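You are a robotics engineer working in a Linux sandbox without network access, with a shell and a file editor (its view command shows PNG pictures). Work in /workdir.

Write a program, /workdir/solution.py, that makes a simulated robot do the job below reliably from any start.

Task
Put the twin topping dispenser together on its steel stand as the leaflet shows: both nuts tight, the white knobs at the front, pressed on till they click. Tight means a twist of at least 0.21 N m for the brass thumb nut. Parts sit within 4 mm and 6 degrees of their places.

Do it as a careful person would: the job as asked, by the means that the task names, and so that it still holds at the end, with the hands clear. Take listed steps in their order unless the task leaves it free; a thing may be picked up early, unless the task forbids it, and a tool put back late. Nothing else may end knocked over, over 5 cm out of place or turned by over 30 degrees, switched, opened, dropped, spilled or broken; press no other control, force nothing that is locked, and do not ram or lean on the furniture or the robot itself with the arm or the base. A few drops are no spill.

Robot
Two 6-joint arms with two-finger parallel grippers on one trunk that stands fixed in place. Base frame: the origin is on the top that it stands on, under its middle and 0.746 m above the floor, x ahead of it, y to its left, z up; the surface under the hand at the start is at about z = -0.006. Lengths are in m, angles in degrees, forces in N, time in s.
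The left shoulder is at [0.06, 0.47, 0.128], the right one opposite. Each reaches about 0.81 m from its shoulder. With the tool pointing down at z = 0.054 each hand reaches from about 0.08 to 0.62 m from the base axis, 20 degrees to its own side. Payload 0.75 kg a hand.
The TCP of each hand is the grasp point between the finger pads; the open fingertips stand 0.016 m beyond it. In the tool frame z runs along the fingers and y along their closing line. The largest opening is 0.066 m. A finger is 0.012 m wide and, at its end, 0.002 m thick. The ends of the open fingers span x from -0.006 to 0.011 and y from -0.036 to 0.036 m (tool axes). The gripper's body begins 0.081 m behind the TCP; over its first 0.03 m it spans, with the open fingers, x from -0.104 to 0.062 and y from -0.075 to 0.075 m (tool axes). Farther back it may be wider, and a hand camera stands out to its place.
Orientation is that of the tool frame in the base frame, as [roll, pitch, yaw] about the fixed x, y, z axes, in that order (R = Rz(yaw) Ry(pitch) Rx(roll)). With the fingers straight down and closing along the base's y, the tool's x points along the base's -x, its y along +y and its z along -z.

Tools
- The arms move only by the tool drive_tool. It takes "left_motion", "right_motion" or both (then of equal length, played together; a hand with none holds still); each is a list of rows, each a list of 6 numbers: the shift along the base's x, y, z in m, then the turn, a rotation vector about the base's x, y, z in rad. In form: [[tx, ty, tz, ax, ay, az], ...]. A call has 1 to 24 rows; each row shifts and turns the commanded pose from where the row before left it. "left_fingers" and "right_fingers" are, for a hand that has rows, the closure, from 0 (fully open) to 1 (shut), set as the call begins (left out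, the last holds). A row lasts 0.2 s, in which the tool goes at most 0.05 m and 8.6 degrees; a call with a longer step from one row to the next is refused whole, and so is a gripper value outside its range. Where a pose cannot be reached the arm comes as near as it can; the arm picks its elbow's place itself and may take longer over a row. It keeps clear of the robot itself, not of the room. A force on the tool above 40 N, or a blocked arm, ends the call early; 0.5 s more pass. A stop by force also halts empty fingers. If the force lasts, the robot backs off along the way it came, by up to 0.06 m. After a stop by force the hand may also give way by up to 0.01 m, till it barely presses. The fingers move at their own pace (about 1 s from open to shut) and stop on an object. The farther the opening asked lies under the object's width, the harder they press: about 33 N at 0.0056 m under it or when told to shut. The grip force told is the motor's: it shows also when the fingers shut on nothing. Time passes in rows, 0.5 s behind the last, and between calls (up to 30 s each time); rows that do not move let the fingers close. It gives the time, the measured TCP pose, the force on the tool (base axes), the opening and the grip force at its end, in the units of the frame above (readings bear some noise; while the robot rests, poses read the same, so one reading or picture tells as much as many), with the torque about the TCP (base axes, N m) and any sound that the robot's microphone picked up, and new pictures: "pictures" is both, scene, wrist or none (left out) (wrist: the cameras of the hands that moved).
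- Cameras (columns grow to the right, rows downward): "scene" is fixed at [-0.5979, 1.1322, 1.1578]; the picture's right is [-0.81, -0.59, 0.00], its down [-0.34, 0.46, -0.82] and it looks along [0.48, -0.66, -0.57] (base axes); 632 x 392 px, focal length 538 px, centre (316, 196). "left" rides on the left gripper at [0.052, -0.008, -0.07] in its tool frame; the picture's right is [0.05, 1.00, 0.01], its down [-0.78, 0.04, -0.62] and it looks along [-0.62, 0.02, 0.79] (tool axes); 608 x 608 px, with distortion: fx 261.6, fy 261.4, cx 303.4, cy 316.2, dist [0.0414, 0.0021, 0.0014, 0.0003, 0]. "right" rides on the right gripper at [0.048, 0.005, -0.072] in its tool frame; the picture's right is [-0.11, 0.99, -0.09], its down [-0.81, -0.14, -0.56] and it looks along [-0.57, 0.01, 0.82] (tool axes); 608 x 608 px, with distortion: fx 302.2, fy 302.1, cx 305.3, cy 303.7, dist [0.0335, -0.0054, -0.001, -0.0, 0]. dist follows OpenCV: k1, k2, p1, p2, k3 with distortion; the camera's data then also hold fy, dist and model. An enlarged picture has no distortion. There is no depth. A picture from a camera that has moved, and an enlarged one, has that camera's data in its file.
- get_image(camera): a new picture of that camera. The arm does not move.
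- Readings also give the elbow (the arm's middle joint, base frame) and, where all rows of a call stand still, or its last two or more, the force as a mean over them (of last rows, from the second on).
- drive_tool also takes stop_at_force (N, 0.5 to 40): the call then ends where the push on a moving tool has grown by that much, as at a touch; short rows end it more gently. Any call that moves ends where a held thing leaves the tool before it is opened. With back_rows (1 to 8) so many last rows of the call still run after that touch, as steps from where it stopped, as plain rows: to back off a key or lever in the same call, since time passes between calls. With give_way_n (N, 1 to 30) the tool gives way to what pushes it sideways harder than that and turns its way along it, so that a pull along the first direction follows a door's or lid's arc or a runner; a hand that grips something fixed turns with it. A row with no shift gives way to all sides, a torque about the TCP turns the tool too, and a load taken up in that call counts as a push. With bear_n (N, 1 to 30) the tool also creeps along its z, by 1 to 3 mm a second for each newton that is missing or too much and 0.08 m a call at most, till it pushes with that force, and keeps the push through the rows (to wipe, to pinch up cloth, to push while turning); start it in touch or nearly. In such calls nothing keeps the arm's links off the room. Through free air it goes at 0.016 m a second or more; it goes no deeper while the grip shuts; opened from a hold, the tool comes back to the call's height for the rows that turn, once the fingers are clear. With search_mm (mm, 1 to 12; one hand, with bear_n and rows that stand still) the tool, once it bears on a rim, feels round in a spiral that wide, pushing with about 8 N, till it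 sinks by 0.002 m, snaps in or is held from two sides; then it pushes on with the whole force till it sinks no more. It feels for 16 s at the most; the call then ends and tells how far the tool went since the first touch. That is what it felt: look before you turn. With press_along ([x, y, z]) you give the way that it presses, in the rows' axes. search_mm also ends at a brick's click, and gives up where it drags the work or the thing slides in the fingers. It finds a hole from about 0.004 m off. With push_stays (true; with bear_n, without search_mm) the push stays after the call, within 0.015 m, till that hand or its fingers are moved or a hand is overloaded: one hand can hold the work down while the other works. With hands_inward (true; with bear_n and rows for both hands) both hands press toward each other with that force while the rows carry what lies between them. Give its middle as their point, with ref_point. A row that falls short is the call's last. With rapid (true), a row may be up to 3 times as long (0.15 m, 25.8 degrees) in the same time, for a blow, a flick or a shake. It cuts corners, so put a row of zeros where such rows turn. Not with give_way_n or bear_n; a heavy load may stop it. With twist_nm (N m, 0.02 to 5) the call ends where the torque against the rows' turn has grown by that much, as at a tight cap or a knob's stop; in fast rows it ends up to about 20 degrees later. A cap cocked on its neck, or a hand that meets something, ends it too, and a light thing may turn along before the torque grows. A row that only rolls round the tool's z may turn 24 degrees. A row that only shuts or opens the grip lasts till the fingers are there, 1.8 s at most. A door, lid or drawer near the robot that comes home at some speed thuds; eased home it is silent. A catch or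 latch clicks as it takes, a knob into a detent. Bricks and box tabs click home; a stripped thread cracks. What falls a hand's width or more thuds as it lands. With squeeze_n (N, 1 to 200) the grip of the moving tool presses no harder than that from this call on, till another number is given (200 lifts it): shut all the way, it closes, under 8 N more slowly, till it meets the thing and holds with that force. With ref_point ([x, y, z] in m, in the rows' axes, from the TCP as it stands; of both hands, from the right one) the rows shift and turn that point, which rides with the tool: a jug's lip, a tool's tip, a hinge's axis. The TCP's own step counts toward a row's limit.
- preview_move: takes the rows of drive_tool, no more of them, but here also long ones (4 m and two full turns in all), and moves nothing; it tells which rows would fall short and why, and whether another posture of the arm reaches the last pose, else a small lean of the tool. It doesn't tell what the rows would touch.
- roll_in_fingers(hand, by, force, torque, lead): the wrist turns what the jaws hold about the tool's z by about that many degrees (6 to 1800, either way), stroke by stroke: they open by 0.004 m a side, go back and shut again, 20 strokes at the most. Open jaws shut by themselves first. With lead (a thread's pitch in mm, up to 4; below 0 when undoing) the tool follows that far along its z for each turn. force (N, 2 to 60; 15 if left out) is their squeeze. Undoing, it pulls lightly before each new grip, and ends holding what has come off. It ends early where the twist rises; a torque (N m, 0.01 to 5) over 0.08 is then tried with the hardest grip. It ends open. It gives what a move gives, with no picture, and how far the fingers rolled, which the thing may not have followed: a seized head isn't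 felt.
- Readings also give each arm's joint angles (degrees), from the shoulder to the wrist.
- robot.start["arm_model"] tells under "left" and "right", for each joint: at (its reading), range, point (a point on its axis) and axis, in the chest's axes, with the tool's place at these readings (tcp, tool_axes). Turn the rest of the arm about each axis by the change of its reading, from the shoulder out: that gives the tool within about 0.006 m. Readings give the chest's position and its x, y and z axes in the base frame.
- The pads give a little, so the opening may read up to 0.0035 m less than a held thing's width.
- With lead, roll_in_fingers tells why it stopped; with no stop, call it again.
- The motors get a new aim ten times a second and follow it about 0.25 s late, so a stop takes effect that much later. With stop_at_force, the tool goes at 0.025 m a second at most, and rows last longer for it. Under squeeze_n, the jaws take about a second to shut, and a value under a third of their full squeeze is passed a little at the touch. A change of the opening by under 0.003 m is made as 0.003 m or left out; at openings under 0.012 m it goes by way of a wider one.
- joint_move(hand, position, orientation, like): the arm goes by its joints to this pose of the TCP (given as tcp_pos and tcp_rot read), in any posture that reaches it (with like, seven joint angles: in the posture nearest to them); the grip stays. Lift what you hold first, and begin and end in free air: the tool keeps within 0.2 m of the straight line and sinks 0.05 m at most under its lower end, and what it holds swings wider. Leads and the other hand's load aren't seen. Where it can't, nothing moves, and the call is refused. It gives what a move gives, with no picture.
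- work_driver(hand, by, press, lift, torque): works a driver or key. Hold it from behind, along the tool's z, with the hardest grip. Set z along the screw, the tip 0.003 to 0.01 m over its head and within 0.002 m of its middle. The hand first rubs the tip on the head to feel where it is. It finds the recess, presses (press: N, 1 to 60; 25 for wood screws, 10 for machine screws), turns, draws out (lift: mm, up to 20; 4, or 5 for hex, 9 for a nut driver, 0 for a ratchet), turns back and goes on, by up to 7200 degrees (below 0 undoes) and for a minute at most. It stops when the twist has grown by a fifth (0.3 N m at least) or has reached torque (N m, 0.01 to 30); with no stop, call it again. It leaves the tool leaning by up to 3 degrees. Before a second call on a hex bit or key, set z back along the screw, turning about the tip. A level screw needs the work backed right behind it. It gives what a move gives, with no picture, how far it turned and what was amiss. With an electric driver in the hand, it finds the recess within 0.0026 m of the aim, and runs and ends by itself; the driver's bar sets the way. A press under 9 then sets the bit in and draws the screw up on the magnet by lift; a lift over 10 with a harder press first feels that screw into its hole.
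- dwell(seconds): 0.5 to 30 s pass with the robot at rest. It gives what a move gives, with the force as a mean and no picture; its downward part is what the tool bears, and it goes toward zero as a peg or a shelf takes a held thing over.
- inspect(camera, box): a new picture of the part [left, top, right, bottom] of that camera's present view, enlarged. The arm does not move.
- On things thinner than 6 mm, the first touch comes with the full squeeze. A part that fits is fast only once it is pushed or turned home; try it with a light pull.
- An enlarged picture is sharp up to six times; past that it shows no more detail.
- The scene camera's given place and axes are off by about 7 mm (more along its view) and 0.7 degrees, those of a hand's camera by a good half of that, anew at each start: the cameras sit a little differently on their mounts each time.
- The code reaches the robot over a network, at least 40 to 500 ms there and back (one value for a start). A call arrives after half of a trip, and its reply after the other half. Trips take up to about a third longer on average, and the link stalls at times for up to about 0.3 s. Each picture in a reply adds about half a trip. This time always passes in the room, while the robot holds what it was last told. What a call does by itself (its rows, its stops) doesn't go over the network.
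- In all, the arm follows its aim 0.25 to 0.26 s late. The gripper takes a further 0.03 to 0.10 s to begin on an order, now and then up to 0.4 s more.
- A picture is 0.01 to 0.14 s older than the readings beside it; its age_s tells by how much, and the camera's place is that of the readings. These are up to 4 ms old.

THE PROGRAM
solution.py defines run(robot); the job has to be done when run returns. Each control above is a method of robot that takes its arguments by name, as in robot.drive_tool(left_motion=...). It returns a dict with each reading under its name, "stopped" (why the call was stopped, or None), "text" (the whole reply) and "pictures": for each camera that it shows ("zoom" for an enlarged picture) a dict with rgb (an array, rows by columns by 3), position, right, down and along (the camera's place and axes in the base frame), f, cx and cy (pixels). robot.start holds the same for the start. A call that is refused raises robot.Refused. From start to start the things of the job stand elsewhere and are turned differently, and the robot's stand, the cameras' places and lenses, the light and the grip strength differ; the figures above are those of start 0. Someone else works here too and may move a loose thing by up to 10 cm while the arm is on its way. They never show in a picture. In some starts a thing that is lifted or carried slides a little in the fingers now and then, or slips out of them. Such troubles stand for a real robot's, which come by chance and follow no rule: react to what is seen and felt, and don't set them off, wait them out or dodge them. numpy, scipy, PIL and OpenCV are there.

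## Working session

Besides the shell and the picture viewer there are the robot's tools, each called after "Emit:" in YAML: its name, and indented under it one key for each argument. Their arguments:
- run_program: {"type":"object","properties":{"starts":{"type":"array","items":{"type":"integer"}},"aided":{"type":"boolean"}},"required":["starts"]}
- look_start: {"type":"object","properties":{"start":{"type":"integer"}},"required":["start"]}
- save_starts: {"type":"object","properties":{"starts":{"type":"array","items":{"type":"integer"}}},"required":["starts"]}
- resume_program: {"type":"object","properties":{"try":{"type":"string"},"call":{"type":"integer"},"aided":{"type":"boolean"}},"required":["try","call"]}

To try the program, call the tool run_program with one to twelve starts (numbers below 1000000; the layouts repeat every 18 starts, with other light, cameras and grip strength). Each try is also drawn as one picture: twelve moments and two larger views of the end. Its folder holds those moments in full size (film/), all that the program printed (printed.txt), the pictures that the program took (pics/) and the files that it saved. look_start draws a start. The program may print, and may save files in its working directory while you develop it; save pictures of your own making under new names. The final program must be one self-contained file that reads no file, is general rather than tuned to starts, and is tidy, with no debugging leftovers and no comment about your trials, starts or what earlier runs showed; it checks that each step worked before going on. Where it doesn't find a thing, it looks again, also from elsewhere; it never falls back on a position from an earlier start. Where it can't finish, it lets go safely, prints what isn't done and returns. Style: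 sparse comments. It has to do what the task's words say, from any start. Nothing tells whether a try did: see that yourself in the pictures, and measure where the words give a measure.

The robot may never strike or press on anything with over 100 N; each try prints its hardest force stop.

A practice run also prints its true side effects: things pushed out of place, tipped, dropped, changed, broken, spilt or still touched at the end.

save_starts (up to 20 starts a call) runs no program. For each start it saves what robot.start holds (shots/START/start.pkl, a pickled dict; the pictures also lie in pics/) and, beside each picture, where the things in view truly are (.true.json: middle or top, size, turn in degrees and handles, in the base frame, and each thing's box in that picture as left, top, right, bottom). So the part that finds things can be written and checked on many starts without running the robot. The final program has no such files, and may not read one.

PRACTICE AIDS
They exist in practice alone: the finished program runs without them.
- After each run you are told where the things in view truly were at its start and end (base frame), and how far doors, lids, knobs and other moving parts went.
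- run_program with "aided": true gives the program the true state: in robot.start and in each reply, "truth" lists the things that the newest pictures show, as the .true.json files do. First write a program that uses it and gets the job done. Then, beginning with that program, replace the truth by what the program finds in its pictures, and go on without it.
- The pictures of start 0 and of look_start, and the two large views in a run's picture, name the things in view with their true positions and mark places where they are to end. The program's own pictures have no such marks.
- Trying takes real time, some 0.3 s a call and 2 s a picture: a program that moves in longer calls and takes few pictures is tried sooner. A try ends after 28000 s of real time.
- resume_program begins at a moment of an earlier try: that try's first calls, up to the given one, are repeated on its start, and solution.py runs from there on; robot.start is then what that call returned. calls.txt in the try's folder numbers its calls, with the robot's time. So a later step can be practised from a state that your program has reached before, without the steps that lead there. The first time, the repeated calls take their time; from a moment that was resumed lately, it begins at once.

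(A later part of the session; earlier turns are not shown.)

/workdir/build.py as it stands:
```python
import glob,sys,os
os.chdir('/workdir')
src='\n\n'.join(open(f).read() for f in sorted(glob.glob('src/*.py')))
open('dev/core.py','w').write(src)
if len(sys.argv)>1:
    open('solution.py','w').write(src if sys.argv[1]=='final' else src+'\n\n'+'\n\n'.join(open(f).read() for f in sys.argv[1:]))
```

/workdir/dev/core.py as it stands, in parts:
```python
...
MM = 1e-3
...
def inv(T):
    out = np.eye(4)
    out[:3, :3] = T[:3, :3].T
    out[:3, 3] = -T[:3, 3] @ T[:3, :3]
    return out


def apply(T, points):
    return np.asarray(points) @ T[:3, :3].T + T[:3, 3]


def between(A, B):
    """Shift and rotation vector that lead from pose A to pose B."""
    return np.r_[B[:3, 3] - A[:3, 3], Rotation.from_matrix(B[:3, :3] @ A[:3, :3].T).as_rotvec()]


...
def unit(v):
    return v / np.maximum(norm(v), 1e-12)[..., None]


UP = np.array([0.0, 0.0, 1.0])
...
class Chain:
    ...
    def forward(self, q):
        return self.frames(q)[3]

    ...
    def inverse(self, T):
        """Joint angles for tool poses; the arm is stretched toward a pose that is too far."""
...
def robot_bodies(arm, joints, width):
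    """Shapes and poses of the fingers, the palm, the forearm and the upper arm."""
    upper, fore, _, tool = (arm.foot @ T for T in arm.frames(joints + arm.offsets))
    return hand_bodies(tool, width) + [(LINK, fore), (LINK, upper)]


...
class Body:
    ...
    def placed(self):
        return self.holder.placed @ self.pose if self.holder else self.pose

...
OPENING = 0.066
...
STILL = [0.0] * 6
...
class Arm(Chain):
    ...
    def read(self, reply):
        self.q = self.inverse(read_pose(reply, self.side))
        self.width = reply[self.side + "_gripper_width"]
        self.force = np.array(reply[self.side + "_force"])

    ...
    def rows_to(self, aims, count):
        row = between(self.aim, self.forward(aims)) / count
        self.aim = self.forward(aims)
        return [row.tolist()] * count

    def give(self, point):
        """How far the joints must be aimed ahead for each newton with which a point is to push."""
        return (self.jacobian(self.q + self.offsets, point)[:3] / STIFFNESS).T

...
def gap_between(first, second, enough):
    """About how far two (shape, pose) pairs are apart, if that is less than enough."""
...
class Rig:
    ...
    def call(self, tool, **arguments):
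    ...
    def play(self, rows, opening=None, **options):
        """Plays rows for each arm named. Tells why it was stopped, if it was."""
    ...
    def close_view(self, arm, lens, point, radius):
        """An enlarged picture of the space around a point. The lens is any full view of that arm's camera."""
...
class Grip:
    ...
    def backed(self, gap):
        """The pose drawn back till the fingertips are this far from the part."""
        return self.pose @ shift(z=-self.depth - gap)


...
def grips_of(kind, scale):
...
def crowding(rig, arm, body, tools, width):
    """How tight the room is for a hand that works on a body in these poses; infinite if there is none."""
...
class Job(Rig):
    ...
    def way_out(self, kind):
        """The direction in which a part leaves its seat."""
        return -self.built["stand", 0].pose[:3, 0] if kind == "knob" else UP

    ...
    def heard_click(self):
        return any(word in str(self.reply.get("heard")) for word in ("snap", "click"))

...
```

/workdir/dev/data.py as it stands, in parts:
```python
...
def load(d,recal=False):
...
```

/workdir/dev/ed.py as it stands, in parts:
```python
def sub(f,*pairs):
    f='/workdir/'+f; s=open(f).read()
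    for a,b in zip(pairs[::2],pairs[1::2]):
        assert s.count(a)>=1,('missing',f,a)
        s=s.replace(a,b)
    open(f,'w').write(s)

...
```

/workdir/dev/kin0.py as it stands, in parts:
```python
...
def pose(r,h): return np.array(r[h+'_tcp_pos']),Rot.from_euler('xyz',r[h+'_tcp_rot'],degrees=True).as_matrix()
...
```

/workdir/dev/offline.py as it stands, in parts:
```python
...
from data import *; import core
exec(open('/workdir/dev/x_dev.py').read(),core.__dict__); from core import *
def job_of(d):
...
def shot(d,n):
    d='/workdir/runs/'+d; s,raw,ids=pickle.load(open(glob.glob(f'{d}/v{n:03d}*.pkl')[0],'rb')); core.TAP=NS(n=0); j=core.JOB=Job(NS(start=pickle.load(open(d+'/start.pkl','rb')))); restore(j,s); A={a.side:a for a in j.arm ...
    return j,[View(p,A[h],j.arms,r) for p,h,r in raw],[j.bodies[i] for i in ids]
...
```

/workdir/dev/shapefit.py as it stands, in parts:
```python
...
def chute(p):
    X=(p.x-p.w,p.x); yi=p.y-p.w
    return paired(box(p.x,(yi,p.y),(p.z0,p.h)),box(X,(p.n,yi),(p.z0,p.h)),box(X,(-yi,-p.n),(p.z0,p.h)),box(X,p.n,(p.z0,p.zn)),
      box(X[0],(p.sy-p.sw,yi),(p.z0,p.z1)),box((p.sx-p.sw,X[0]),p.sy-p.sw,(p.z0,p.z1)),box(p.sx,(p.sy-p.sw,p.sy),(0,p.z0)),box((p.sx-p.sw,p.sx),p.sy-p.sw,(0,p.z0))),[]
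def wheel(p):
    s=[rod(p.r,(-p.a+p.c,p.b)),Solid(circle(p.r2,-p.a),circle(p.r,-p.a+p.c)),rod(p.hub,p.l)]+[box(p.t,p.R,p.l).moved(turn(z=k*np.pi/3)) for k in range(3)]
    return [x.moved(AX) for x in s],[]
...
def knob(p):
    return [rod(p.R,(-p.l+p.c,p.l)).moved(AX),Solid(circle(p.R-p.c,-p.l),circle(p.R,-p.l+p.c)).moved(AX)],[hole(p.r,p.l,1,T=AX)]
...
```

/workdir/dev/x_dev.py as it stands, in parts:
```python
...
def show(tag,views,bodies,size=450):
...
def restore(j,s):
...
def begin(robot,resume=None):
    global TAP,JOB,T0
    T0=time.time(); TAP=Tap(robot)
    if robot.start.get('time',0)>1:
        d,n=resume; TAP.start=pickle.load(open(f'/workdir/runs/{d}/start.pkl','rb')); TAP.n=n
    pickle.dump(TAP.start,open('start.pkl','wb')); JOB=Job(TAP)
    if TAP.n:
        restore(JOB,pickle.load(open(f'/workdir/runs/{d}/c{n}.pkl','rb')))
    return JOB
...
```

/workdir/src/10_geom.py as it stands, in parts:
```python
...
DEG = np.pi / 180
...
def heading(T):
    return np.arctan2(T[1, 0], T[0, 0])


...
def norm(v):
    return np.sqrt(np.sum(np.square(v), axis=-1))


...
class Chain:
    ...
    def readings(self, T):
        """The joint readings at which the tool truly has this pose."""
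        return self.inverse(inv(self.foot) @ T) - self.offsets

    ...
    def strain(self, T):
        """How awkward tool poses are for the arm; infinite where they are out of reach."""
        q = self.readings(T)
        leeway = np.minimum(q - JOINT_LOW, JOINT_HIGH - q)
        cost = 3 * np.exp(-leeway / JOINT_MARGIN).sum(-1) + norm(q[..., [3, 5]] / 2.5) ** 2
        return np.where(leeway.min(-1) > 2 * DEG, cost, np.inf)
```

```bash
cd /workdir; cat > /tmp/t1.py <<'E'
import sys; sys.path.insert(0,'/workdir/dev')
from offline import *
for d,n,side in (('037_start10',702,1),('037_start11',599,-1)):
    j,V,B=shot(d,n); arm=j.arms[0]; h=j.arms[1]; hop=j.built['hopper',side]
    print(d,'stand',j.bodies[0].pose[:3,3],heading(j.bodies[0].pose)/DEG,'hopper',hop.placed[:3,3],'scale',j.scale, 'dist',norm((hop.placed[:3,3]-h.shoulder)[:2]))
    inward=-j.way_out('knob'); give=arm.give(arm.held.placed[:3,3])@inward
    for g in grips_of('hopper',j.scale):
        tools=hop.placed@[g.pose,g.backed(.03)]
        c=h.strain(tools)
        if c.min()<np.inf:
            own=robot_bodies(h,h.readings(tools[0]),OPENING)
            now,ahead=(min(gap_between(a,b,.04) for a in own for b in robot_bodies(arm,q,arm.width)) for q in (arm.q,arm.q+28*give))
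            print(np.round(c,1),round(g.width*1e3),round(np.arccos(-g.pose[2,2])/DEG),round(now*1e3),round(ahead*1e3),crowding(j,h,hop,tools,OPENING),(h.readings(tools[0])/DEG).round())
E
python3 /tmp/t1.py; for d in runs/037_start{8,9}; do echo == $d; awk '/== knob/{f=1} f' $d/log.txt | awk '/== lid/{exit} {print}'| grep -E "== knob| on |push|width|seated|heard|snap|stopped" | cut -c1-150  | head -40; done; cat src/10_geom.py | sed -n 95,176p
```

```text
037_start10 stand [ 0.38 -0.   -0.  ] -1.2455771816822738 hopper [0.38 0.05 0.13] scale 1.0117 dist 0.6073582363691941
[2.2 inf] 57 50 -6 -10 0 [ 73.  47.  28. -49.  89.  64.]
[1.2 1.6] 57 60 -14 -17 0 [ 75.  42.  43. -60.  82.  74.]
[1.  1.1] 57 70 -17 -22 0 [ 76.  41.  51. -71.  80.  83.]
[1.1 1.2] 57 70 -21 -23 0 [ 77.  41.  52. -71.  79. -96.]
[1.4 1.8] 57 60 -23 -17 0 [  75.   42.   44.  -60.   82. -105.]
[2.4 inf] 57 50 -20 -9 0 [  73.   46.   31.  -49.   89. -115.]
[1.7 inf] 57 50 -9 -18 0 [ 75.  44.  34. -50.  89.  68.]
[1.1 1.3] 57 60 -16 -22 0 [ 77.  40.  46. -60.  84.  76.]
[1. 1.] 57 70 -15 -23 0 [ 79.  40.  54. -71.  82.  85.]
[1.1 1.1] 57 70 -20 -22 0 [ 79.  40.  54. -72.  81. -95.]
[1.3 1.5] 57 60 -20 -24 0 [  78.   40.   47.  -61.   84. -103.]
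[1.9 inf] 57 50 -21 -18 0 [  76.   43.   36.  -50.   89. -111.]
[1.4 1.9] 57 60 -4 -11 0.41740005868313146 [ 72.  44.  38. -59.  81.  71.]
[1.1 1.1] 57 70 -10 -19 0.5281692605005799 [ 74.  42.  49. -71.  78.  81.]
[1.2 1.2] 57 70 -20 -21 0.5281692605629327 [ 74.  42.  49. -71.  77. -99.]
[1.7 2.1] 57 60 -22 -18 0.4174000587679373 [  73.   44.   40.  -59.   81. -108.]
[0.7 1. ] 3 30 8 1 0 [ 58.  31.  45.  14.  79. -35.]
[1.6 1.9] 3 30 8 1 0 [ 57.  30.  48.  14.  78. 145.]
037_start11 stand [ 0.36  0.09 -0.  ] 8.754690070728861 hopper [0.37 0.04 0.14] scale 1.0648 dist 0.5922702192764365
[1.2 inf] 60 40 11 -6 0 [ 68.  37.  38. -31.  83.  57.]
[0.7 0.8] 60 50 -2 -9 0 [ 71.  31.  52. -42.  73.  67.]
[0.7 0.7] 60 60 -13 -13 0 [ 73.  29.  62. -55.  67.  77.]
[0.8 0.7] 60 70 -16 -22 0 [ 75.  28.  69. -68.  65.  89.]
[0.8 0.7] 60 70 -23 -22 0 [ 75.  28.  70. -69.  65. -90.]
[0.9 0.9] 60 60 -14 -13 0 [  73.   28.   63.  -55.   67. -102.]
[1.1 1.2] 60 50 -15 -8 0 [  71.   31.   53.  -43.   73. -113.]
[1.7 3.3] 60 40 -2 -5 0 [  69.   36.   40.  -31.   82. -122.]
[2.3 inf] 60 30 10 -16 0 [ 68.  41.  26. -23.  95.  53.]
[0.9 1.5] 60 40 0 -16 0 [ 71.  32.  45. -32.  82.  61.]
[0.6 0.7] 60 50 -8 -15 0 [ 74.  28.  57. -43.  74.  70.]
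[0.6 0.6] 60 60 -16 -19 0 [ 76.  26.  66. -56.  69.  80.]
[0.8 0.7] 60 70 -15 -23 0 [ 78.  26.  73. -69.  67.  91.]
[0.7 0.7] 60 70 -21 -21 0 [ 78.  26.  73. -69.  67. -88.]
[0.8 0.8] 60 60 -18 -19 0 [ 76.  26.  67. -56.  69. -99.]
[1. 1.] 60 50 -15 -15 0 [  74.   28.   58.  -44.   73. -109.]
[1.3 1.9] 60 40 -7 -17 0 [  71.   32.   47.  -32.   81. -118.]
[2.6 inf] 60 30 2 -17 0 [  68.   39.   29.  -23.   94. -126.]
[2.3 inf] 60 40 20 3 0 [ 66.  43.  26. -30.  86.  52.]
[0.9 1. ] 60 50 12 -4 0.5006229060274999 [ 68.  35.  46. -41.  73.  63.]
[0.7 0.7] 60 60 -1 -10 inf [ 70.  31.  57. -54.  66.  74.]
[0.8 0.7] 60 70 -6 -15 inf [ 72.  30.  66. -68.  63.  86.]
[0.8 0.7] 60 70 -11 -17 inf [ 72.  30.  66. -68.  63. -93.]
[1.  0.9] 60 60 -20 -5 inf [  71.   31.   58.  -54.   66. -105.]
[1.3 1.4] 60 50 -16 0 0.5006229059752181 [  69.   34.   47.  -41.   73. -116.]
[2.5 inf] 60 40 -5 1 0 [  66.   42.   30.  -30.   85. -126.]
[0.7 1.1] 3 30 12 -2 0 [ 54.  27.  48.  23.  81. -43.]
[1.4 1.8] 3 30 12 -2 0 [ 54.  27.  49.  24.  80. 136.]
[3.2 inf] 3 20 12 -1 0 [ 56.  38.  26.  16.  99. 142.]
== runs/037_start8
666 == knob 1 left 0 lean 40 0.0338 [-69.0, 16.0, 104.0, 78.0, 28.0, 26.0]
671 == knob 1 left 0 lean 40 0.0338 [-69.0, 16.0, 104.0, 78.0, 28.0, 26.0]
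684 width 0.0319 0.0338 [-1.3 0.0 0.9 | 0.2 0.9 -0.0]
706 on [-42.4 1.0 54.7]
707 push 12 15 [-8.3, -6.0, 1.1] [-39.6 2.3 56.8] False
709 push 16 15 [-12.1, -8.1, 0.3] [-37.1 2.3 59.1] False
710   > drive_tool heard: snap
710 push 19 15 [-11.1, -7.5, 0.6] [-37.4 2.8 58.3] True
715 seated [-2.2 -0.6 0.8 | -0.0 1.2 1.5] 0.74 0.751
717 seated [-0.3 0.0 -0.1 | -0.0 0.0 0.1] 0.728 0.735
717 == knob -1 left 1 lean 20 0.0338 [-63.0, 20.0, 107.0, 20.0, 67.0, 45.0]
729 width 0.0319 0.0338 [-0.6 -0.0 0.4 | -0.0 0.2 -0.0]
738 == knob -1 right 0 lean 40 0.0338 [65.0, 11.0, 101.0, -41.0, 56.0, 87.0]
751 width 0.0319 0.0338 [0.1 0.2 1.1 | -0.1 -0.7 0.4]
771 on [-45.3 -0.3 52.5]
772 push 12 21.2 [-9.5, 2.0, -0.6] [-43.7 -0.5 51.3] False
773   > drive_tool heard: snap
773 push 16 21.2 [-14.5, 1.5, 0.6] [-41.5 -1.0 53.1] True
778 seated [-1.0 -0.1 -0.2 | -0.0 -0.2 -0.5] 0.717 0.695
780 seated [-0.7 0.3 -0.4 | -0.1 -0.1 0.7] 0.71 0.71
== runs/037_start9
585 == knob 1 left 0 lean 40 0.0348 [-76.0, 9.0, 116.0, 85.0, 28.0, 18.0]
600 width 0.033 0.0348 [-0.6 -0.2 -1.2 | 0.2 -0.3 -0.2]
620 on [-44.3 0.0 53.3]
628 width 0.056 0.0566 [-0.1 -0.7 1.2 | -0.2 -0.3 0.1]
629 push 12 16.5 [-14.0, 2.1, -1.2] [-44.2 -0.4 53.9] False
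630 push 16 16.5 [-15.6, -2.8, 0.5] [-43.1 -1.3 56.2] False
632   > drive_tool heard: snap | stopped in row 4 (left hand): the arm was blocked; the commanded pose is now the measured one
632 push 19 16.5 [-1.0, 3.7, -0.8] [-43.1 0.3 55.0] True
638 seated [0.2 0.2 -0.3 | 0.0 -0.5 -0.2] 0.486 0.634
640 seated [0.1 -0.0 -0.1 | 0.1 0.1 -0.1] 0.567 0.66
640 == knob -1 left 1 lean 10 0.0348 [-41.0, 50.0, 51.0, -8.0, 73.0, 49.0]
650 width 0.0328 0.0348 [1.8 0.4 -0.1 | -0.2 -0.0 0.1]
659 == knob -1 right 0 lean 50 0.0348 [82.0, 19.0, 95.0, -45.0, 85.0, 98.0]
672 width 0.033 0.0348 [-0.3 0.7 2.4 | 0.8 0.7 -0.5]
694 on [-46.5 0.5 51.8]
695 push 12 18.8 [-11.4, -1.3, 2.7] [-46.0 0.9 51.9] False
696 push 16 18.8 [-15.5, 4.8, 4.3] [-45.6 0.7 52.1] False
698   > drive_tool heard: snap
698 push 19 18.8 [-18.3, 0.5, 4.6] [-44.3 0.4 52.6] True
703 seated [-1.1 1.3 -0.5 | 0.0 -0.5 -1.0] 0.652 0.644
705 seated [-1.4 0.2 -0.3 | 0.0 -0.0 0.5] 0.544 0.534
WRIST_TO_TCP = 0.1997
JOINT_LOW = np.array([-168, -98, 20, -168, 12, -168]) * DEG
JOINT_HIGH = np.array([168, 67, 170, 168, 122, 168]) * DEG
JOINT_MARGIN = np.array([6, 6, 16, 6, 7, 6]) * DEG
# spread of the joint offsets, of the camera's pose on its bracket and of the pose of the arm's foot
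ERROR_SPREAD = np.r_[np.array([0.7, 0.7, 0.7, 2, 2, 4]) * DEG, np.repeat([4 * MM, 0.3 * DEG, 2 * MM, 0.2 * DEG], 3)]


def read_pose(reply, side):
    T = shift(*reply[side + "_tcp_pos"])
    T[:3, :3] = Rotation.from_euler("xyz", reply[side + "_tcp_rot"], degrees=True).as_matrix()
    return T


def camera_pose(picture):
    T = shift(*picture["position"])
    u, _, v = np.linalg.svd(np.array([picture["right"], picture["down"], picture["along"]]).T)
    T[:3, :3] = u @ v
    return T


class Chain:
    """Kinematics of one arm, with the errors of its joint readings and of its camera's place."""

    def __init__(self, side, start):
        self.side = side
        model = start["arm_model"][side]
        self.shoulder = np.add(model["point"][1], start["chest position"])
        self.out = np.sign(self.shoulder[1])
        mirrored = np.sign(model["axis"][0][2])
        self.signs = np.array([mirrored, 1, 1, mirrored, 1, mirrored])
        self.bracket = inv(read_pose(start, side)) @ camera_pose(start["pictures"][side])
        self.set_errors(np.zeros(18))

    def set_errors(self, errors):
        self.errors, self.offsets = errors, errors[:6]
        self.mount = stepped(self.bracket, errors[6:12])
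        self.foot = stepped(shift(*self.shoulder), errors[12:]) @ shift(*-self.shoulder)

    def actual(self, q):
        """Where the tool truly is at these joint readings."""
        return self.foot @ self.forward(q + self.offsets)

    def readings(self, T):
        """The joint readings at which the tool truly has this pose."""
        return self.inverse(inv(self.foot) @ T) - self.offsets

    def frames(self, q):
        upper = shift(*self.shoulder) @ turn(z=q[0]) @ turn(y=q[1])
        fore = upper @ shift(*UPPER_ARM) @ turn(y=q[2])
        wrist = fore @ shift(z=FOREARM) @ turn(z=q[3])
        return upper, fore, wrist, wrist @ turn(y=q[4]) @ turn(z=q[5]) @ shift(z=WRIST_TO_TCP)

    def forward(self, q):
        return self.frames(q)[3]

    def jacobian(self, q, point):
        upper, fore, wrist, tool = (T[:3] for T in self.frames(q))
        axes = np.array([[0, 0, 1], upper[:, 1], fore[:, 1], fore[:, 2], wrist[:, 1], tool[:, 2]])
        pivots = np.array([upper[:, 3]] * 2 + [fore[:, 3]] + [wrist[:, 3]] * 3)
        return np.r_[np.cross(axes, point - pivots).T, axes.T]

    def inverse(self, T):
        """Joint angles for tool poses; the arm is stretched toward a pose that is too far."""
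        w = T[..., :3, 3] - T[..., :3, 2] * WRIST_TO_TCP - self.shoulder
        length, kink = norm(UPPER_ARM), np.arctan2(UPPER_ARM[0], UPPER_ARM[2])
        bend = np.arccos(np.clip((norm(w) ** 2 - length ** 2 - FOREARM ** 2) / (2 * length * FOREARM), -1, 1))
        q0 = np.arctan2(w[..., 1], w[..., 0])
        q1 = (np.arctan2(norm(w[..., :2]), w[..., 2]) - kink
              - np.arctan2(FOREARM * np.sin(bend), length + FOREARM * np.cos(bend)))
        level = (T[..., 0, :3] + 1j * T[..., 1, :3]) * np.exp(-1j * q0)[..., None]
        pitched = (T[..., 2, :3] + 1j * level.real) * np.exp(-1j * (q1 + bend + kink))[..., None]
        x, y, z = pitched.imag, level.imag, pitched.real
        return np.stack([q0, q1, bend + kink, np.arctan2(y[..., 2], x[..., 2]),
                         np.arccos(np.clip(z[..., 2], -1, 1)), np.arctan2(z[..., 1], -z[..., 0])], -1)

    def strain(self, T):
        """How awkward tool poses are for the arm; infinite where they are out of reach."""
        q = self.readings(T)
        leeway = np.minimum(q - JOINT_LOW, JOINT_HIGH - q)
        cost = 3 * np.exp(-leeway / JOINT_MARGIN).sum(-1) + norm(q[..., [3, 5]] / 2.5) ** 2
        return np.where(leeway.min(-1) > 2 * DEG, cost, np.inf)
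```

View /workdir/runs/037_start11/film.png

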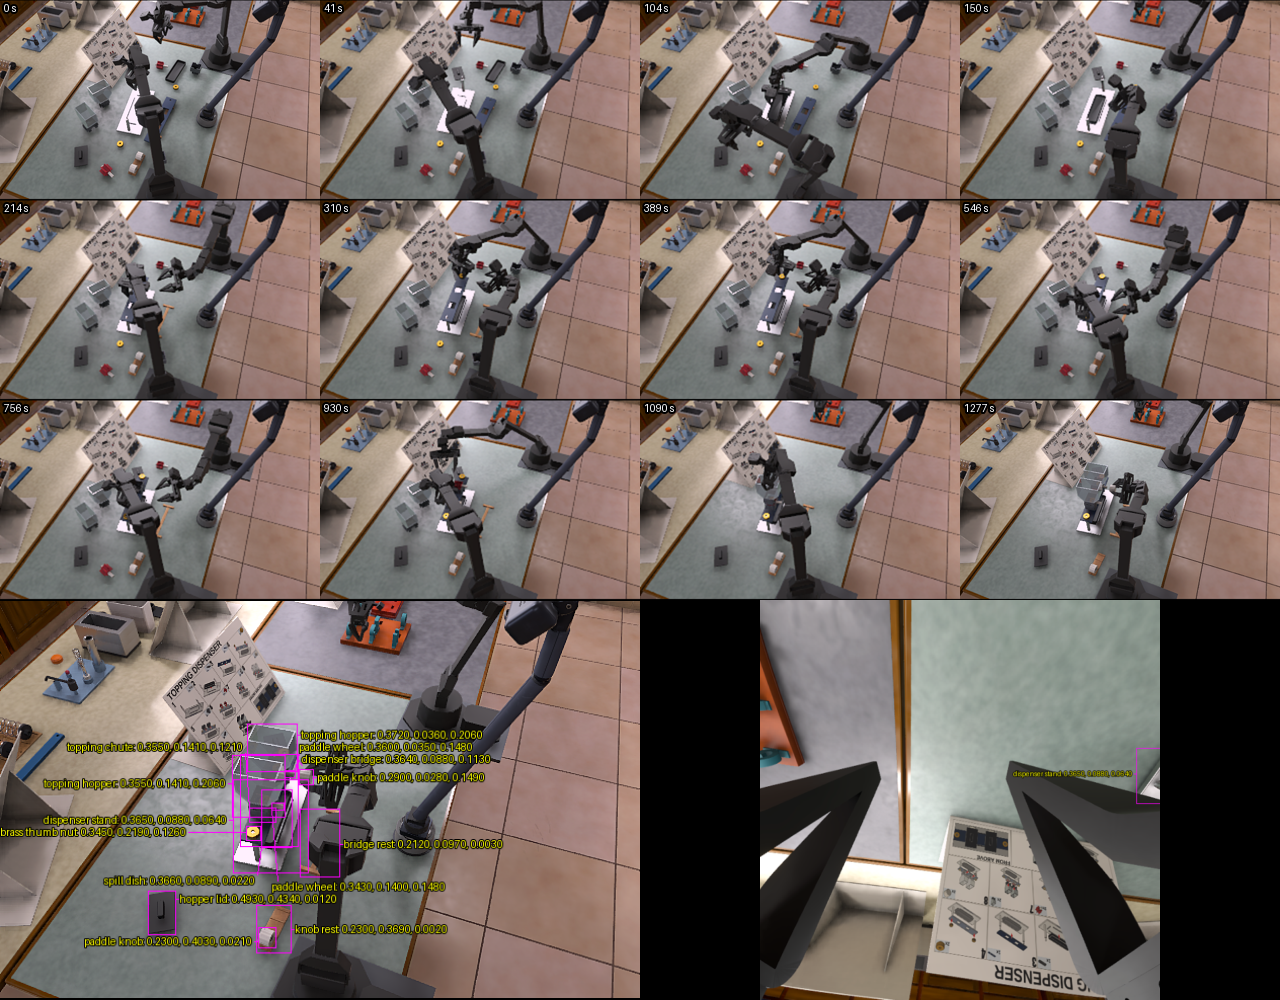

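```bash
cd /workdir; ls dev; grep -l "bear_n" dev/*.py runs/*/solution.py | tr '\n' ' '; echo; grep -h "bear_n" runs/*/solution.py | sort | uniq -c | cut -c1-260; ls runs | tr '\n' ' '; cat runs/037_start11/printed.txt | tail -5; python3 - <<'E'
import pickle,glob
for f in sorted(glob.glob('shots/*/start.pkl'),key=lambda f:int(f.split('/')[1])):
    s=pickle.load(open(f,'rb')); print(f.split('/')[1], s['arm_model']['left']['point'][1], s['arm_model']['right']['point'][1],end=' | ')
E
```

```text
__pycache__
cal0.pkl
core.py
data.py
data0.py
ed.py
fake.py
fitkin.py
fitkin2.py
go.sh
kin0.py
mont.py
offline.py
params.json
pick_survey.py
plot.py
shapefit.py
shapefit2.py
t_check.py
t_find.py
t_lay.py
t_plan.py
texba.py
x_a.py
x_dev.py
x_fric.py
x_fric2.py
x_full.py
x_map.py
x_pry.py
x_survey.py
runs/010_start2/solution.py runs/011_start2/solution.py runs/012_start2/solution.py runs/013_start2/solution.py runs/014_start2/solution.py runs/015_start2/solution.py runs/016_start2/solution.py runs/017_start2/solution.py runs/018_start2/solution.py runs/019_start2/solution.py runs/021_start2/solution.py 
      4             if name not in('drive_tool','get_image','inspect') or r.get('stopped') or 'bear_n' in k or 'sound' in r['text'] or 'heard' in r['text']:
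      6             if name not in('drive_tool','get_image','inspect') or r.get('stopped') or any(x in k for x in('bear_n','twist_nm')) or 'sound' in r['text'] or 'heard' in r['text']:
      1         try: job.play({a:[STILL]*6 for a in job.arms},bear_n=F,hands_inward=True); rep(F)
002_start0 003_start0 004_start0 005_start0 006_start0 006_start1 007_start0 008_start0 009_start0 009_start1 009_start2 009_start3 009_start4 009_start5 010_start2 011_start2 012_start2 013_start2 014_start2 015_start2 016_start2 017_start2 018_start2 019_start2 020_start2 021_start2 022_start2 023_start2 024_start2 025_start2 026_start2 027_start2 028_start2 029_start2 030_start2 031_start0 031_start1 031_start3 031_start4 031_start5 031_start6 032_start1 032_start5 033_start0 033_start1 033_start4 033_start5 033_start7 033_start8 035_start4 035_start6 036_start4 037_start10 037_start11 037_start12 037_start4 037_start8 037_start9     ~~~~~~~~~~~~^^
  File "solution.py", line 2016, in assemble
    raise Failed(f"too many tries with a {kinds[0]}")
<run_path>.Failed: too many tries with a knob

0 [0.06, 0.47, 0.0] [0.06, -0.47, 0.0] | 1 [0.06, 0.47, 0.0] [0.06, -0.47, 0.0] | 2 [0.06, 0.47, 0.0] [0.06, -0.47, 0.0] | 3 [0.06, 0.47, 0.0] [0.06, -0.47, 0.0] | 4 [0.06, 0.47, 0.0] [0.06, -0.47, 0.0] | 5 [0.06, 0.47, 0.0] [0.06, -0.47, 0.0] | 6 [0.06, 0.47, 0.0] [0.06, -0.47, 0.0] | 7 [0.06, 0.47, 0.0] [0.06, -0.47, 0.0] | 8 [0.06, 0.47, 0.0] [0.06, -0.47, 0.0] | 9 [0.06, 0.47, 0.0] [0.06, -0.47, 0.0] | 10 [0.06, 0.47, 0.0] [0.06, -0.47, 0.0] | 11 [0.06, 0.47, 0.0] [0.06, -0.47, 0.0] | 12 [0.06, 0.47, 0.0] [0.06, -0.47, 0.0] | 13 [0.06, 0.47, 0.0] [0.06, -0.47, 0.0] | 14 [0.06, 0.47, 0.0] [0.06, -0.47, 0.0] | 15 [0.06, 0.47, 0.0] [0.06, -0.47, 0.0] | 16 [0.06, 0.47, 0.0] [0.06, -0.47, 0.0] | 17 [0.06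, 0.47, 0.0] [0.06, -0.47, 0.0] | 19 [0.06, 0.47, 0.0] [0.06, -0.47, 0.0] | 22 [0.06, 0.47, 0.0] [0.06, -0.47, 0.0] | 40 [0.06, 0.47, 0.0] [0.06, -0.47, 0.0] | 
```

```bash
cd /workdir; python3 - <<'E'
exec(open('/workdir/dev/ed.py').read())
sub('dev/x_dev.py',"""        restore(JOB,pickle.load(open(f'/workdir/runs/{d}/c{n}.pkl','rb')))""","""        import glob; f=f'/workdir/runs/{d}/c{n}.pkl'
        restore(JOB,pickle.load(open(f,'rb')) if os.path.exists(f) else pickle.load(open(glob.glob(f'/workdir/runs/{d}/v{n:03d}*.pkl')[0],'rb'))[0])""")
E
cat dev/ed.py; cat > dev/x_knob.py <<'E'
RESUME=('037_start11',599); SIDE=-1
def run(robot):
    job=begin(robot,RESUME); arm=job.arms[0]; helper=job.arms[1]; knob=arm.held; wheel=job.built['wheel',SIDE]; chute=wheel.holder
    inward=-job.way_out('knob'); F0=chute.placed
    def rep(tag):
        print(TAP.n,tag,'t',job.reply['time'],'F',arm.force,'at',apply(inv(F0),knob.placed[:3,3])/MM/job.scale,'q',(arm.q-q0)/DEG,job.reply.get('heard'),[l for l in job.reply['text'].split('\n') if l and not l.startswith(('left_','right_','left joints','right joints','chest','time','stops so far'))])
    def pic(tag): show(tag,[job.close_view(helper,job.lenses[helper],wheel.placed[:3,3],.1)],[knob,chute])
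    q0=arm.q; rep('start'); pic('a')
    for F in (8,14,19,24,30):
        job.play({arm:[STILL]*20},bear_n=F,press_along=inward.tolist()); rep(F); c=job.heard_click(); pic('b')
        if c: break
E
python3 build.py dev/x_dev.py dev/x_knob.py
```

```text
def sub(f,*pairs):
    f='/workdir/'+f; s=open(f).read()
    for a,b in zip(pairs[::2],pairs[1::2]):
        assert s.count(a)>=1,('missing',f,a)
        s=s.replace(a,b)
    open(f,'w').write(s)

def rep(f,a,b,new):
    f='/workdir/'+f; s=open(f).read(); i=s.index(a); j=s.index(b,i+1) if b else len(s)
    open(f,'w').write(s[:i]+new+s[j:])
```

Emit:
resume_program:
  try: "037_start11"
  call: 599

```text
start 11: the program ran to its end; ended at 1263 s after 9 calls; force stops 0; side effects: topping chute1 is still touched; topping knob1 is still touched; picture: runs/038_start11/film.png
truly, at the start (base frame, m): spill dish middle [0.274, -0.265, 0.008], turned -94.0 degrees; dispenser bridge middle [0.219, 0.097, 0.013], turned 90.0 degrees; topping chute middle [0.137, 0.32, 0.026], turned 34.0 degrees; paddle wheel middle [0.333, 0.459, 0.019], turned -110.0 degrees; topping hopper middle [0.546, 0.266, 0.064], turned 64.0 degrees; hopper lid middle [0.493, 0.434, 0.012], turned 33.0 degrees; topping chute middle [0.161, -0.307, 0.026], turned 2.0 degrees; paddle wheel middle [0.366, -0.268, 0.019], turned -84.0 degrees; topping hopper middle [0.566, 0.104, 0.064], turned -31.0 degrees; hopper lid middle [0.476, -0.165, 0.012], turned -142.0 degrees; brass thumb nut middle [0.35, 0.307, 0.006], turned 178.0 degrees; paddle knob middle [0.23, 0.403, 0.02], turned 90.0 degrees; brass thumb nut middle [0.227, -0.143, 0.006], turned 138.0 degrees; paddle knob middle [0.23, 0.335, 0.02], turned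 90.0 degrees; dispenser stand middle [0.365, 0.088, 0.064], turned -81.0 degrees; bridge rest middle [0.212, 0.097, 0.003], turned -88.0 degrees
truly, at the end (base frame, m): spill dish middle [0.383, 0.086, 0.023], turned -75.0 degrees; dispenser bridge middle [0.382, 0.085, 0.114], turned 105.0 degrees; topping chute middle [0.367, 0.137, 0.122], turned 105.0 degrees; paddle wheel middle [0.356, 0.135, 0.149], turned -75.0 degrees; topping hopper middle [0.368, 0.137, 0.206], turned 105.0 degrees; hopper lid middle [0.493, 0.434, 0.012], turned 33.0 degrees; topping chute middle [0.397, 0.033, 0.127], turned -75.0 degrees; paddle wheel middle [0.392, 0.027, 0.155], turned -95.0 degrees; topping hopper middle [0.408, 0.025, 0.211], turned -75.0 degrees; hopper lid middle [0.476, -0.165, 0.012], turned -142.0 degrees; brass thumb nut middle [0.349, 0.213, 0.127], turned 80.0 degrees; paddle knob middle [0.23, 0.403, 0.021], turned 90.0 degrees; brass thumb nut middle [0.417, -0.044, 0.127], turned 142.0 degrees; paddle knob middle [0.356, 0.017, 0.157], turned -75.0 degrees; dispenser stand middle [0.382, 0.084, 0.065], turned -75.0 degrees; bridge rest middle [0.212, 0.097, 0.003], turned -88.0 degrees
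599 start t 1241.7 F [-1.5 -4.2 -1.8] at [-44.22  -0.25  52.98] q [0. 0. 0. 0. 0. 0.] None []
601 8 t 1247.9 F [-10.    4.2   0. ] at [-44.01  -3.1   52.25] q [ 0.42 -0.13  0.05 -0.41 -1.59  0.94] None []
603 14 t 1252.9 F [-17.3  10.7   2.3] at [-43.42  -6.44  53.82] q [ 0.77 -0.17 -0.41 -0.98 -2.6   2.02] None []
605 19 t 1257.8 F [-22.5  14.9   5.2] at [-43.04  -7.49  53.95] q [ 1.03 -0.27 -0.48 -1.44 -3.26  2.32] None []
607 24 t 1262.7 F [-28.   18.4   5. ] at [ -9.17 -16.36  56.22] q [ 6.19  1.41 -3.64 -2.82 -8.02  6.42] snap ['heard: snap']
```

```bash
cd /workdir; python3 - <<'E'
exec(open('/workdir/dev/ed.py').read())
rep('dev/x_knob.py',"    for F in (8",None,"""    give=arm.give(knob.placed[:3,3])@(inward-.15*UP); aims=arm.inverse(arm.aim); aims[0]=arm.q[0]
    for F in (8,14,18,21,24,27,30,33):
        job.play({arm:arm.rows_to(aims+F*give,4)+[STILL]*3},give_way_n=30); rep(F); c=job.heard_click(); s=job.reply['stopped']
        job.call('dwell',seconds=.5); rep('dwell')
        if c or s: break
    pic('b')
""")
E
python3 build.py dev/x_dev.py dev/x_knob.py
```

```text
(no output)
```

Emit:
resume_program:
  try: "037_start11"
  call: 599

```text
start 11: the program ran to its end; ended at 1253 s after 8 calls; force stops 0; side effects: topping knob1 is still touched; picture: runs/039_start11/film.png
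truly, at the start (base frame, m): spill dish middle [0.274, -0.265, 0.008], turned -94.0 degrees; dispenser bridge middle [0.219, 0.097, 0.013], turned 90.0 degrees; topping chute middle [0.137, 0.32, 0.026], turned 34.0 degrees; paddle wheel middle [0.333, 0.459, 0.019], turned -110.0 degrees; topping hopper middle [0.546, 0.266, 0.064], turned 64.0 degrees; hopper lid middle [0.493, 0.434, 0.012], turned 33.0 degrees; topping chute middle [0.161, -0.307, 0.026], turned 2.0 degrees; paddle wheel middle [0.366, -0.268, 0.019], turned -84.0 degrees; topping hopper middle [0.566, 0.104, 0.064], turned -31.0 degrees; hopper lid middle [0.476, -0.165, 0.012], turned -142.0 degrees; brass thumb nut middle [0.35, 0.307, 0.006], turned 178.0 degrees; paddle knob middle [0.23, 0.403, 0.02], turned 90.0 degrees; brass thumb nut middle [0.227, -0.143, 0.006], turned 138.0 degrees; paddle knob middle [0.23, 0.335, 0.02], turned 90.0 degrees; dispenser stand middle [0.365, 0.088, 0.064], turned -81.0 degrees; bridge rest middle [0.212, 0.097, 0.003], turned -88.0 degrees
truly, at the end (base frame, m): spill dish middle [0.366, 0.089, 0.022], turned -81.0 degrees; dispenser bridge middle [0.364, 0.088, 0.113], turned 99.0 degrees; topping chute middle [0.355, 0.141, 0.121], turned 99.0 degrees; paddle wheel middle [0.343, 0.14, 0.148], turned -81.0 degrees; topping hopper middle [0.355, 0.141, 0.206], turned 98.0 degrees; hopper lid middle [0.493, 0.434, 0.012], turned 33.0 degrees; topping chute middle [0.373, 0.036, 0.124], turned -81.0 degrees; paddle wheel middle [0.367, 0.037, 0.152], turned -102.0 degrees; topping hopper middle [0.384, 0.038, 0.208], turned -82.0 degrees; brass thumb nut middle [0.345, 0.219, 0.126], turned 74.0 degrees; paddle knob middle [0.23, 0.403,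 0.021], turned 90.0 degrees; brass thumb nut middle [0.385, -0.044, 0.126], turned 136.0 degrees; paddle knob middle [0.331, 0.031, 0.155], turned -80.0 degrees; dispenser stand middle [0.365, 0.088, 0.064], turned -81.0 degrees; bridge rest middle [0.212, 0.097, 0.003], turned -88.0 degrees; leaflet middle [0.656, -0.209, 0.124], turned -91.0 degrees
599 start t 1241.7 F [-1.5 -4.2 -1.8] at [-44.22  -0.25  52.98] q [0. 0. 0. 0. 0. 0.] None []
601 8 t 1245.2 F [-7.2 -5.7 -1.2] at [-43.25  -0.11  52.88] q [ 0.15 -0.    0.02  0.03 -0.13  0.05] None []
602 dwell t 1246.3 F [-7.2 -5.6 -0.4] at [-43.16  -0.12  52.97] q [ 0.16 -0.    0.01  0.02 -0.13  0.08] None []
603 14 t 1248.4 F [-12.   -5.6   2. ] at [-41.22   0.93  56.  ] q [ 0.38 -0.34 -0.05  0.01  0.02  0.07] None []
604 dwell t 1249.5 F [-12.7  -4.8   2.5] at [-40.92   1.06  56.48] q [ 0.43 -0.43  0.03  0.09 -0.08  0.07] None []
605 18 t 1251.6 F [-14.   -9.2   2.2] at [-39.36   1.45  57.11] q [ 0.66 -0.43 -0.2  -0.22  0.02  0.36] snap ['heard: snap']
606 dwell t 1252.7 F [-15.3  -8.6   1.6] at [-39.27   1.44  57.1 ] q [ 0.67 -0.42 -0.21 -0.22  0.01  0.37] None []
```

```bash
cd /workdir; python3 - <<'E'
exec(open('/workdir/dev/ed.py').read())
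sub('dev/x_knob.py',"        job.call('dwell',seconds=.5); rep('dwell')\n","","if c or s: break","if s or apply(inv(F0),knob.placed[:3,3])[0]>-.025: break")
E
python3 build.py dev/x_dev.py dev/x_knob.py
```

```text
(no output)
```

Emit:
resume_program:
  try: "037_start11"
  call: 599

```text
start 11: the program ran to its end; ended at 1251 s after 6 calls; force stops 0; side effects: topping knob1 is still touched; picture: runs/040_start11/film.png
truly, at the start (base frame, m): spill dish middle [0.274, -0.265, 0.008], turned -94.0 degrees; dispenser bridge middle [0.219, 0.097, 0.013], turned 90.0 degrees; topping chute middle [0.137, 0.32, 0.026], turned 34.0 degrees; paddle wheel middle [0.333, 0.459, 0.019], turned -110.0 degrees; topping hopper middle [0.546, 0.266, 0.064], turned 64.0 degrees; hopper lid middle [0.493, 0.434, 0.012], turned 33.0 degrees; topping chute middle [0.161, -0.307, 0.026], turned 2.0 degrees; paddle wheel middle [0.366, -0.268, 0.019], turned -84.0 degrees; topping hopper middle [0.566, 0.104, 0.064], turned -31.0 degrees; hopper lid middle [0.476, -0.165, 0.012], turned -142.0 degrees; brass thumb nut middle [0.35, 0.307, 0.006], turned 178.0 degrees; paddle knob middle [0.23, 0.403, 0.02], turned 90.0 degrees; brass thumb nut middle [0.227, -0.143, 0.006], turned 138.0 degrees; paddle knob middle [0.23, 0.335, 0.02], turned 90.0 degrees; dispenser stand middle [0.365, 0.088, 0.064], turned -81.0 degrees; bridge rest middle [0.212, 0.097, 0.003], turned -88.0 degrees
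truly, at the end (base frame, m): spill dish middle [0.366, 0.089, 0.022], turned -81.0 degrees; dispenser bridge middle [0.364, 0.088, 0.113], turned 99.0 degrees; topping chute middle [0.355, 0.141, 0.121], turned 99.0 degrees; paddle wheel middle [0.343, 0.14, 0.148], turned -81.0 degrees; topping hopper middle [0.355, 0.141, 0.206], turned 98.0 degrees; hopper lid middle [0.493, 0.434, 0.012], turned 33.0 degrees; topping chute middle [0.373, 0.036, 0.123], turned -81.0 degrees; paddle wheel middle [0.366, 0.036, 0.151], turned -101.0 degrees; topping hopper middle [0.381, 0.038, 0.207], turned -82.0 degrees; brass thumb nut middle [0.345, 0.219, 0.126], turned 74.0 degrees; paddle knob middle [0.23, 0.403, 0.021], turned 90.0 degrees; brass thumb nut middle [0.385, -0.044, 0.126], turned 136.0 degrees; paddle knob middle [0.327, 0.03, 0.155], turned -80.0 degrees; dispenser stand middle [0.365, 0.088, 0.064], turned -81.0 degrees; bridge rest middle [0.212, 0.097, 0.003], turned -88.0 degrees; leaflet middle [0.656, -0.209, 0.124], turned -91.0 degrees
599 start t 1241.7 F [-1.5 -4.2 -1.8] at [-44.22  -0.25  52.98] q [0. 0. 0. 0. 0. 0.] None []
601 8 t 1245.2 F [-6.9 -5.6 -0.5] at [-43.27  -0.18  52.77] q [ 0.15  0.04 -0.05 -0.07 -0.09  0.02] None []
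602 14 t 1247.3 F [-13.   -2.7   1.4] at [-41.33   0.88  55.53] q [ 0.36 -0.23 -0.15 -0.09  0.15  0.24] None []
603 18 t 1249.4 F [-16.8  -2.6   2.3] at [-39.89   1.72  57.32] q [ 0.56 -0.47 -0.14 -0.15  0.15  0.31] None []
604 21 t 1250.7 F [-0.7  1.7 -1.6] at [-42.84   0.31  57.1 ] q [ 0.17 -0.39 -0.25 -0.26  0.22  0.41] None ['stopped in row 4 (left hand): the arm was blocked; the commanded pose is now the measured one']
```

```bash
cd /workdir; python3 - <<'E'
exec(open('/workdir/dev/ed.py').read())
rep('dev/x_knob.py',"    for F in (8",None,"""    job.play({arm:arm.rows_to(aims+13*give,6)+[STILL]*3}); rep(13)
    d=between(arm.forward(aims+15*give),arm.forward(aims+20*give))/5; u=unit(d[:3]); print('per N',d[:3]/MM,d[3:]/DEG,'cos',u@inward)
    for F in (15,18,21,24,27,30):
        job.play({arm:[np.r_[0,0,0,d[3:]*3/8].tolist()]*8+[STILL]*6},bear_n=round(F*float(u@inward),1),press_along=u.tolist()); rep(F); s=job.reply['stopped']
        job.call('dwell',seconds=.5); rep('dwell')
        if s or apply(inv(F0),knob.placed[:3,3])[0]>-.025: break
    pic('b')
""")
sub('dev/x_knob.py',"'q',(arm.q-q0)/DEG,","'tang',round(float(arm.force@[np.sin(arm.q[0]),-np.cos(arm.q[0]),0]),1),")
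E
python3 build.py dev/x_dev.py dev/x_knob.py
```

```text
(no output)
```

Emit:
resume_program:
  try: "037_start11"
  call: 599

```text
start 11: the program ran to its end; ended at 1253 s after 7 calls; force stops 0; side effects: topping knob1 is still touched; picture: runs/041_start11/film.png
truly, at the start (base frame, m): spill dish middle [0.274, -0.265, 0.008], turned -94.0 degrees; dispenser bridge middle [0.219, 0.097, 0.013], turned 90.0 degrees; topping chute middle [0.137, 0.32, 0.026], turned 34.0 degrees; paddle wheel middle [0.333, 0.459, 0.019], turned -110.0 degrees; topping hopper middle [0.546, 0.266, 0.064], turned 64.0 degrees; hopper lid middle [0.493, 0.434, 0.012], turned 33.0 degrees; topping chute middle [0.161, -0.307, 0.026], turned 2.0 degrees; paddle wheel middle [0.366, -0.268, 0.019], turned -84.0 degrees; topping hopper middle [0.566, 0.104, 0.064], turned -31.0 degrees; hopper lid middle [0.476, -0.165, 0.012], turned -142.0 degrees; brass thumb nut middle [0.35, 0.307, 0.006], turned 178.0 degrees; paddle knob middle [0.23, 0.403, 0.02], turned 90.0 degrees; brass thumb nut middle [0.227, -0.143, 0.006], turned 138.0 degrees; paddle knob middle [0.23, 0.335, 0.02], turned 90.0 degrees; dispenser stand middle [0.365, 0.088, 0.064], turned -81.0 degrees; bridge rest middle [0.212, 0.097, 0.003], turned -88.0 degrees
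truly, at the end (base frame, m): spill dish middle [0.366, 0.089, 0.022], turned -81.0 degrees; dispenser bridge middle [0.364, 0.088, 0.113], turned 99.0 degrees; topping chute middle [0.355, 0.141, 0.121], turned 99.0 degrees; paddle wheel middle [0.343, 0.14, 0.148], turned -81.0 degrees; topping hopper middle [0.355, 0.141, 0.206], turned 98.0 degrees; hopper lid middle [0.493, 0.434, 0.012], turned 33.0 degrees; topping chute middle [0.373, 0.036, 0.123], turned -81.0 degrees; paddle wheel middle [0.366, 0.036, 0.152], turned -94.0 degrees; topping hopper middle [0.379, 0.037, 0.208], turned -81.0 degrees; brass thumb nut middle [0.345, 0.219, 0.126], turned 74.0 degrees; paddle knob middle [0.23, 0.403, 0.021], turned 90.0 degrees; brass thumb nut middle [0.385, -0.044, 0.126], turned 136.0 degrees; paddle knob middle [0.329, 0.03, 0.154], turned -80.0 degrees; dispenser stand middle [0.365, 0.088, 0.064], turned -81.0 degrees; bridge rest middle [0.212, 0.097, 0.003], turned -88.0 degrees; leaflet middle [0.656, -0.209, 0.124], turned -91.0 degrees
599 start t 1241.7 F [-1.5 -4.2 -1.8] at [-44.22  -0.25  52.98] tang 2.5 None []
601 13 t 1245.7 F [-12.4  -2.4   0.1] at [-42.13   0.51  54.32] tang 12.6 None []
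per N [ 3.04  2.43 -0.05] [ 0.05 -0.03  0.45] cos 0.8672287341069124
602 15 t 1249.2 F [-15.2 -11.1   1.8] at [-39.72   0.98  57.44] tang 17.5 snap ['heard: snap']
603 dwell t 1250.3 F [-15.4  -9.5   2.7] at [-39.32   1.12  57.45] tang 17.3 None []
604 18 t 1251.9 F [-0.8  1.9 -2.2] at [-40.95   0.4   57.09] tang 0.3 None ['stopped in row 5 (left hand): the arm was blocked; the commanded pose is now the measured one']
605 dwell t 1253.0 F [ 0.1  1.1 -0.9] at [-41.36   0.26  56.87] tang -0.4 None []
```

```bash
cd /workdir; python3 - <<'E'
exec(open('/workdir/dev/ed.py').read())
rep('dev/x_knob.py',"    d=between(",None,"""    for F in (17,20,23,26,29,32):
        job.play({arm:arm.rows_to(aims+F*give,1)},rapid=True); rep(F); s=job.reply['stopped']
        if s or apply(inv(F0),knob.placed[:3,3])[0]>-.028: break
        job.play({arm:arm.rows_to(aims+13*give,1)},rapid=True); rep(13)
        if job.reply['stopped']: break
    pic('b')
""")
E
python3 build.py dev/x_dev.py dev/x_knob.py
```

```text
(no output)
```

Emit:
resume_program:
  try: "037_start11"
  call: 599

```text
start 11: the program ran to its end; ended at 1249 s after 6 calls; force stops 0; side effects: topping knob1 is still touched; picture: runs/042_start11/film.png
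truly, at the start (base frame, m): spill dish middle [0.274, -0.265, 0.008], turned -94.0 degrees; dispenser bridge middle [0.219, 0.097, 0.013], turned 90.0 degrees; topping chute middle [0.137, 0.32, 0.026], turned 34.0 degrees; paddle wheel middle [0.333, 0.459, 0.019], turned -110.0 degrees; topping hopper middle [0.546, 0.266, 0.064], turned 64.0 degrees; hopper lid middle [0.493, 0.434, 0.012], turned 33.0 degrees; topping chute middle [0.161, -0.307, 0.026], turned 2.0 degrees; paddle wheel middle [0.366, -0.268, 0.019], turned -84.0 degrees; topping hopper middle [0.566, 0.104, 0.064], turned -31.0 degrees; hopper lid middle [0.476, -0.165, 0.012], turned -142.0 degrees; brass thumb nut middle [0.35, 0.307, 0.006], turned 178.0 degrees; paddle knob middle [0.23, 0.403, 0.02], turned 90.0 degrees; brass thumb nut middle [0.227, -0.143, 0.006], turned 138.0 degrees; paddle knob middle [0.23, 0.335, 0.02], turned 90.0 degrees; dispenser stand middle [0.365, 0.088, 0.064], turned -81.0 degrees; bridge rest middle [0.212, 0.097, 0.003], turned -88.0 degrees
truly, at the end (base frame, m): spill dish middle [0.366, 0.089, 0.022], turned -81.0 degrees; dispenser bridge middle [0.364, 0.088, 0.113], turned 99.0 degrees; topping chute middle [0.355, 0.141, 0.121], turned 99.0 degrees; paddle wheel middle [0.343, 0.14, 0.148], turned -81.0 degrees; topping hopper middle [0.355, 0.141, 0.206], turned 98.0 degrees; hopper lid middle [0.493, 0.434, 0.012], turned 33.0 degrees; topping chute middle [0.373, 0.036, 0.123], turned -81.0 degrees; paddle wheel middle [0.366, 0.036, 0.152], turned -95.0 degrees; topping hopper middle [0.379, 0.038, 0.207], turned -81.0 degrees; brass thumb nut middle [0.345, 0.219, 0.126], turned 74.0 degrees; paddle knob middle [0.23, 0.403, 0.021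], turned 90.0 degrees; brass thumb nut middle [0.385, -0.044, 0.126], turned 136.0 degrees; paddle knob middle [0.329, 0.031, 0.154], turned -80.0 degrees; dispenser stand middle [0.365, 0.088, 0.064], turned -81.0 degrees; bridge rest middle [0.212, 0.097, 0.003], turned -88.0 degrees; leaflet middle [0.656, -0.209, 0.124], turned -91.0 degrees
599 start t 1241.7 F [-1.5 -4.2 -1.8] at [-44.22  -0.25  52.98] tang 2.5 None []
601 13 t 1245.8 F [-12.8  -3.9  -0.2] at [-41.81   0.74  54.88] tang 13.4 None []
602 17 t 1246.6 F [-15.4  -5.6   1.5] at [-40.71   1.24  56.84] tang 16.3 None []
603 13 t 1247.5 F [-11.3  -7.3   2.7] at [-40.62   1.23  57.22] tang 12.8 None []
604 20 t 1248.8 F [ 0.   1.3 -1.9] at [-41.15   0.95  56.88] tang -0.3 snap ['heard: snap', 'stopped in row 1 (left hand): the arm was blocked; the commanded pose is now the measured one']
```

```bash
cd /workdir; python3 - <<'E'
exec(open('/workdir/dev/ed.py').read())
rep('dev/x_knob.py',"    for F in (17",None,"""    waist=give*[1,0,0,0,0,0]
    for F in (24,30,38,46):
        job.play({arm:arm.rows_to(aims+18*give+(F-18)*waist,1)},rapid=True); rep(F); s=job.reply['stopped']
        if apply(inv(F0),knob.placed[:3,3])[0]>-.028: break
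        job.play({arm:arm.rows_to(aims+15*give,4)}); rep(15)
        if job.reply['stopped']: break
    pic('b')
""")
E
python3 build.py dev/x_dev.py dev/x_knob.py
```

```text
(no output)
```

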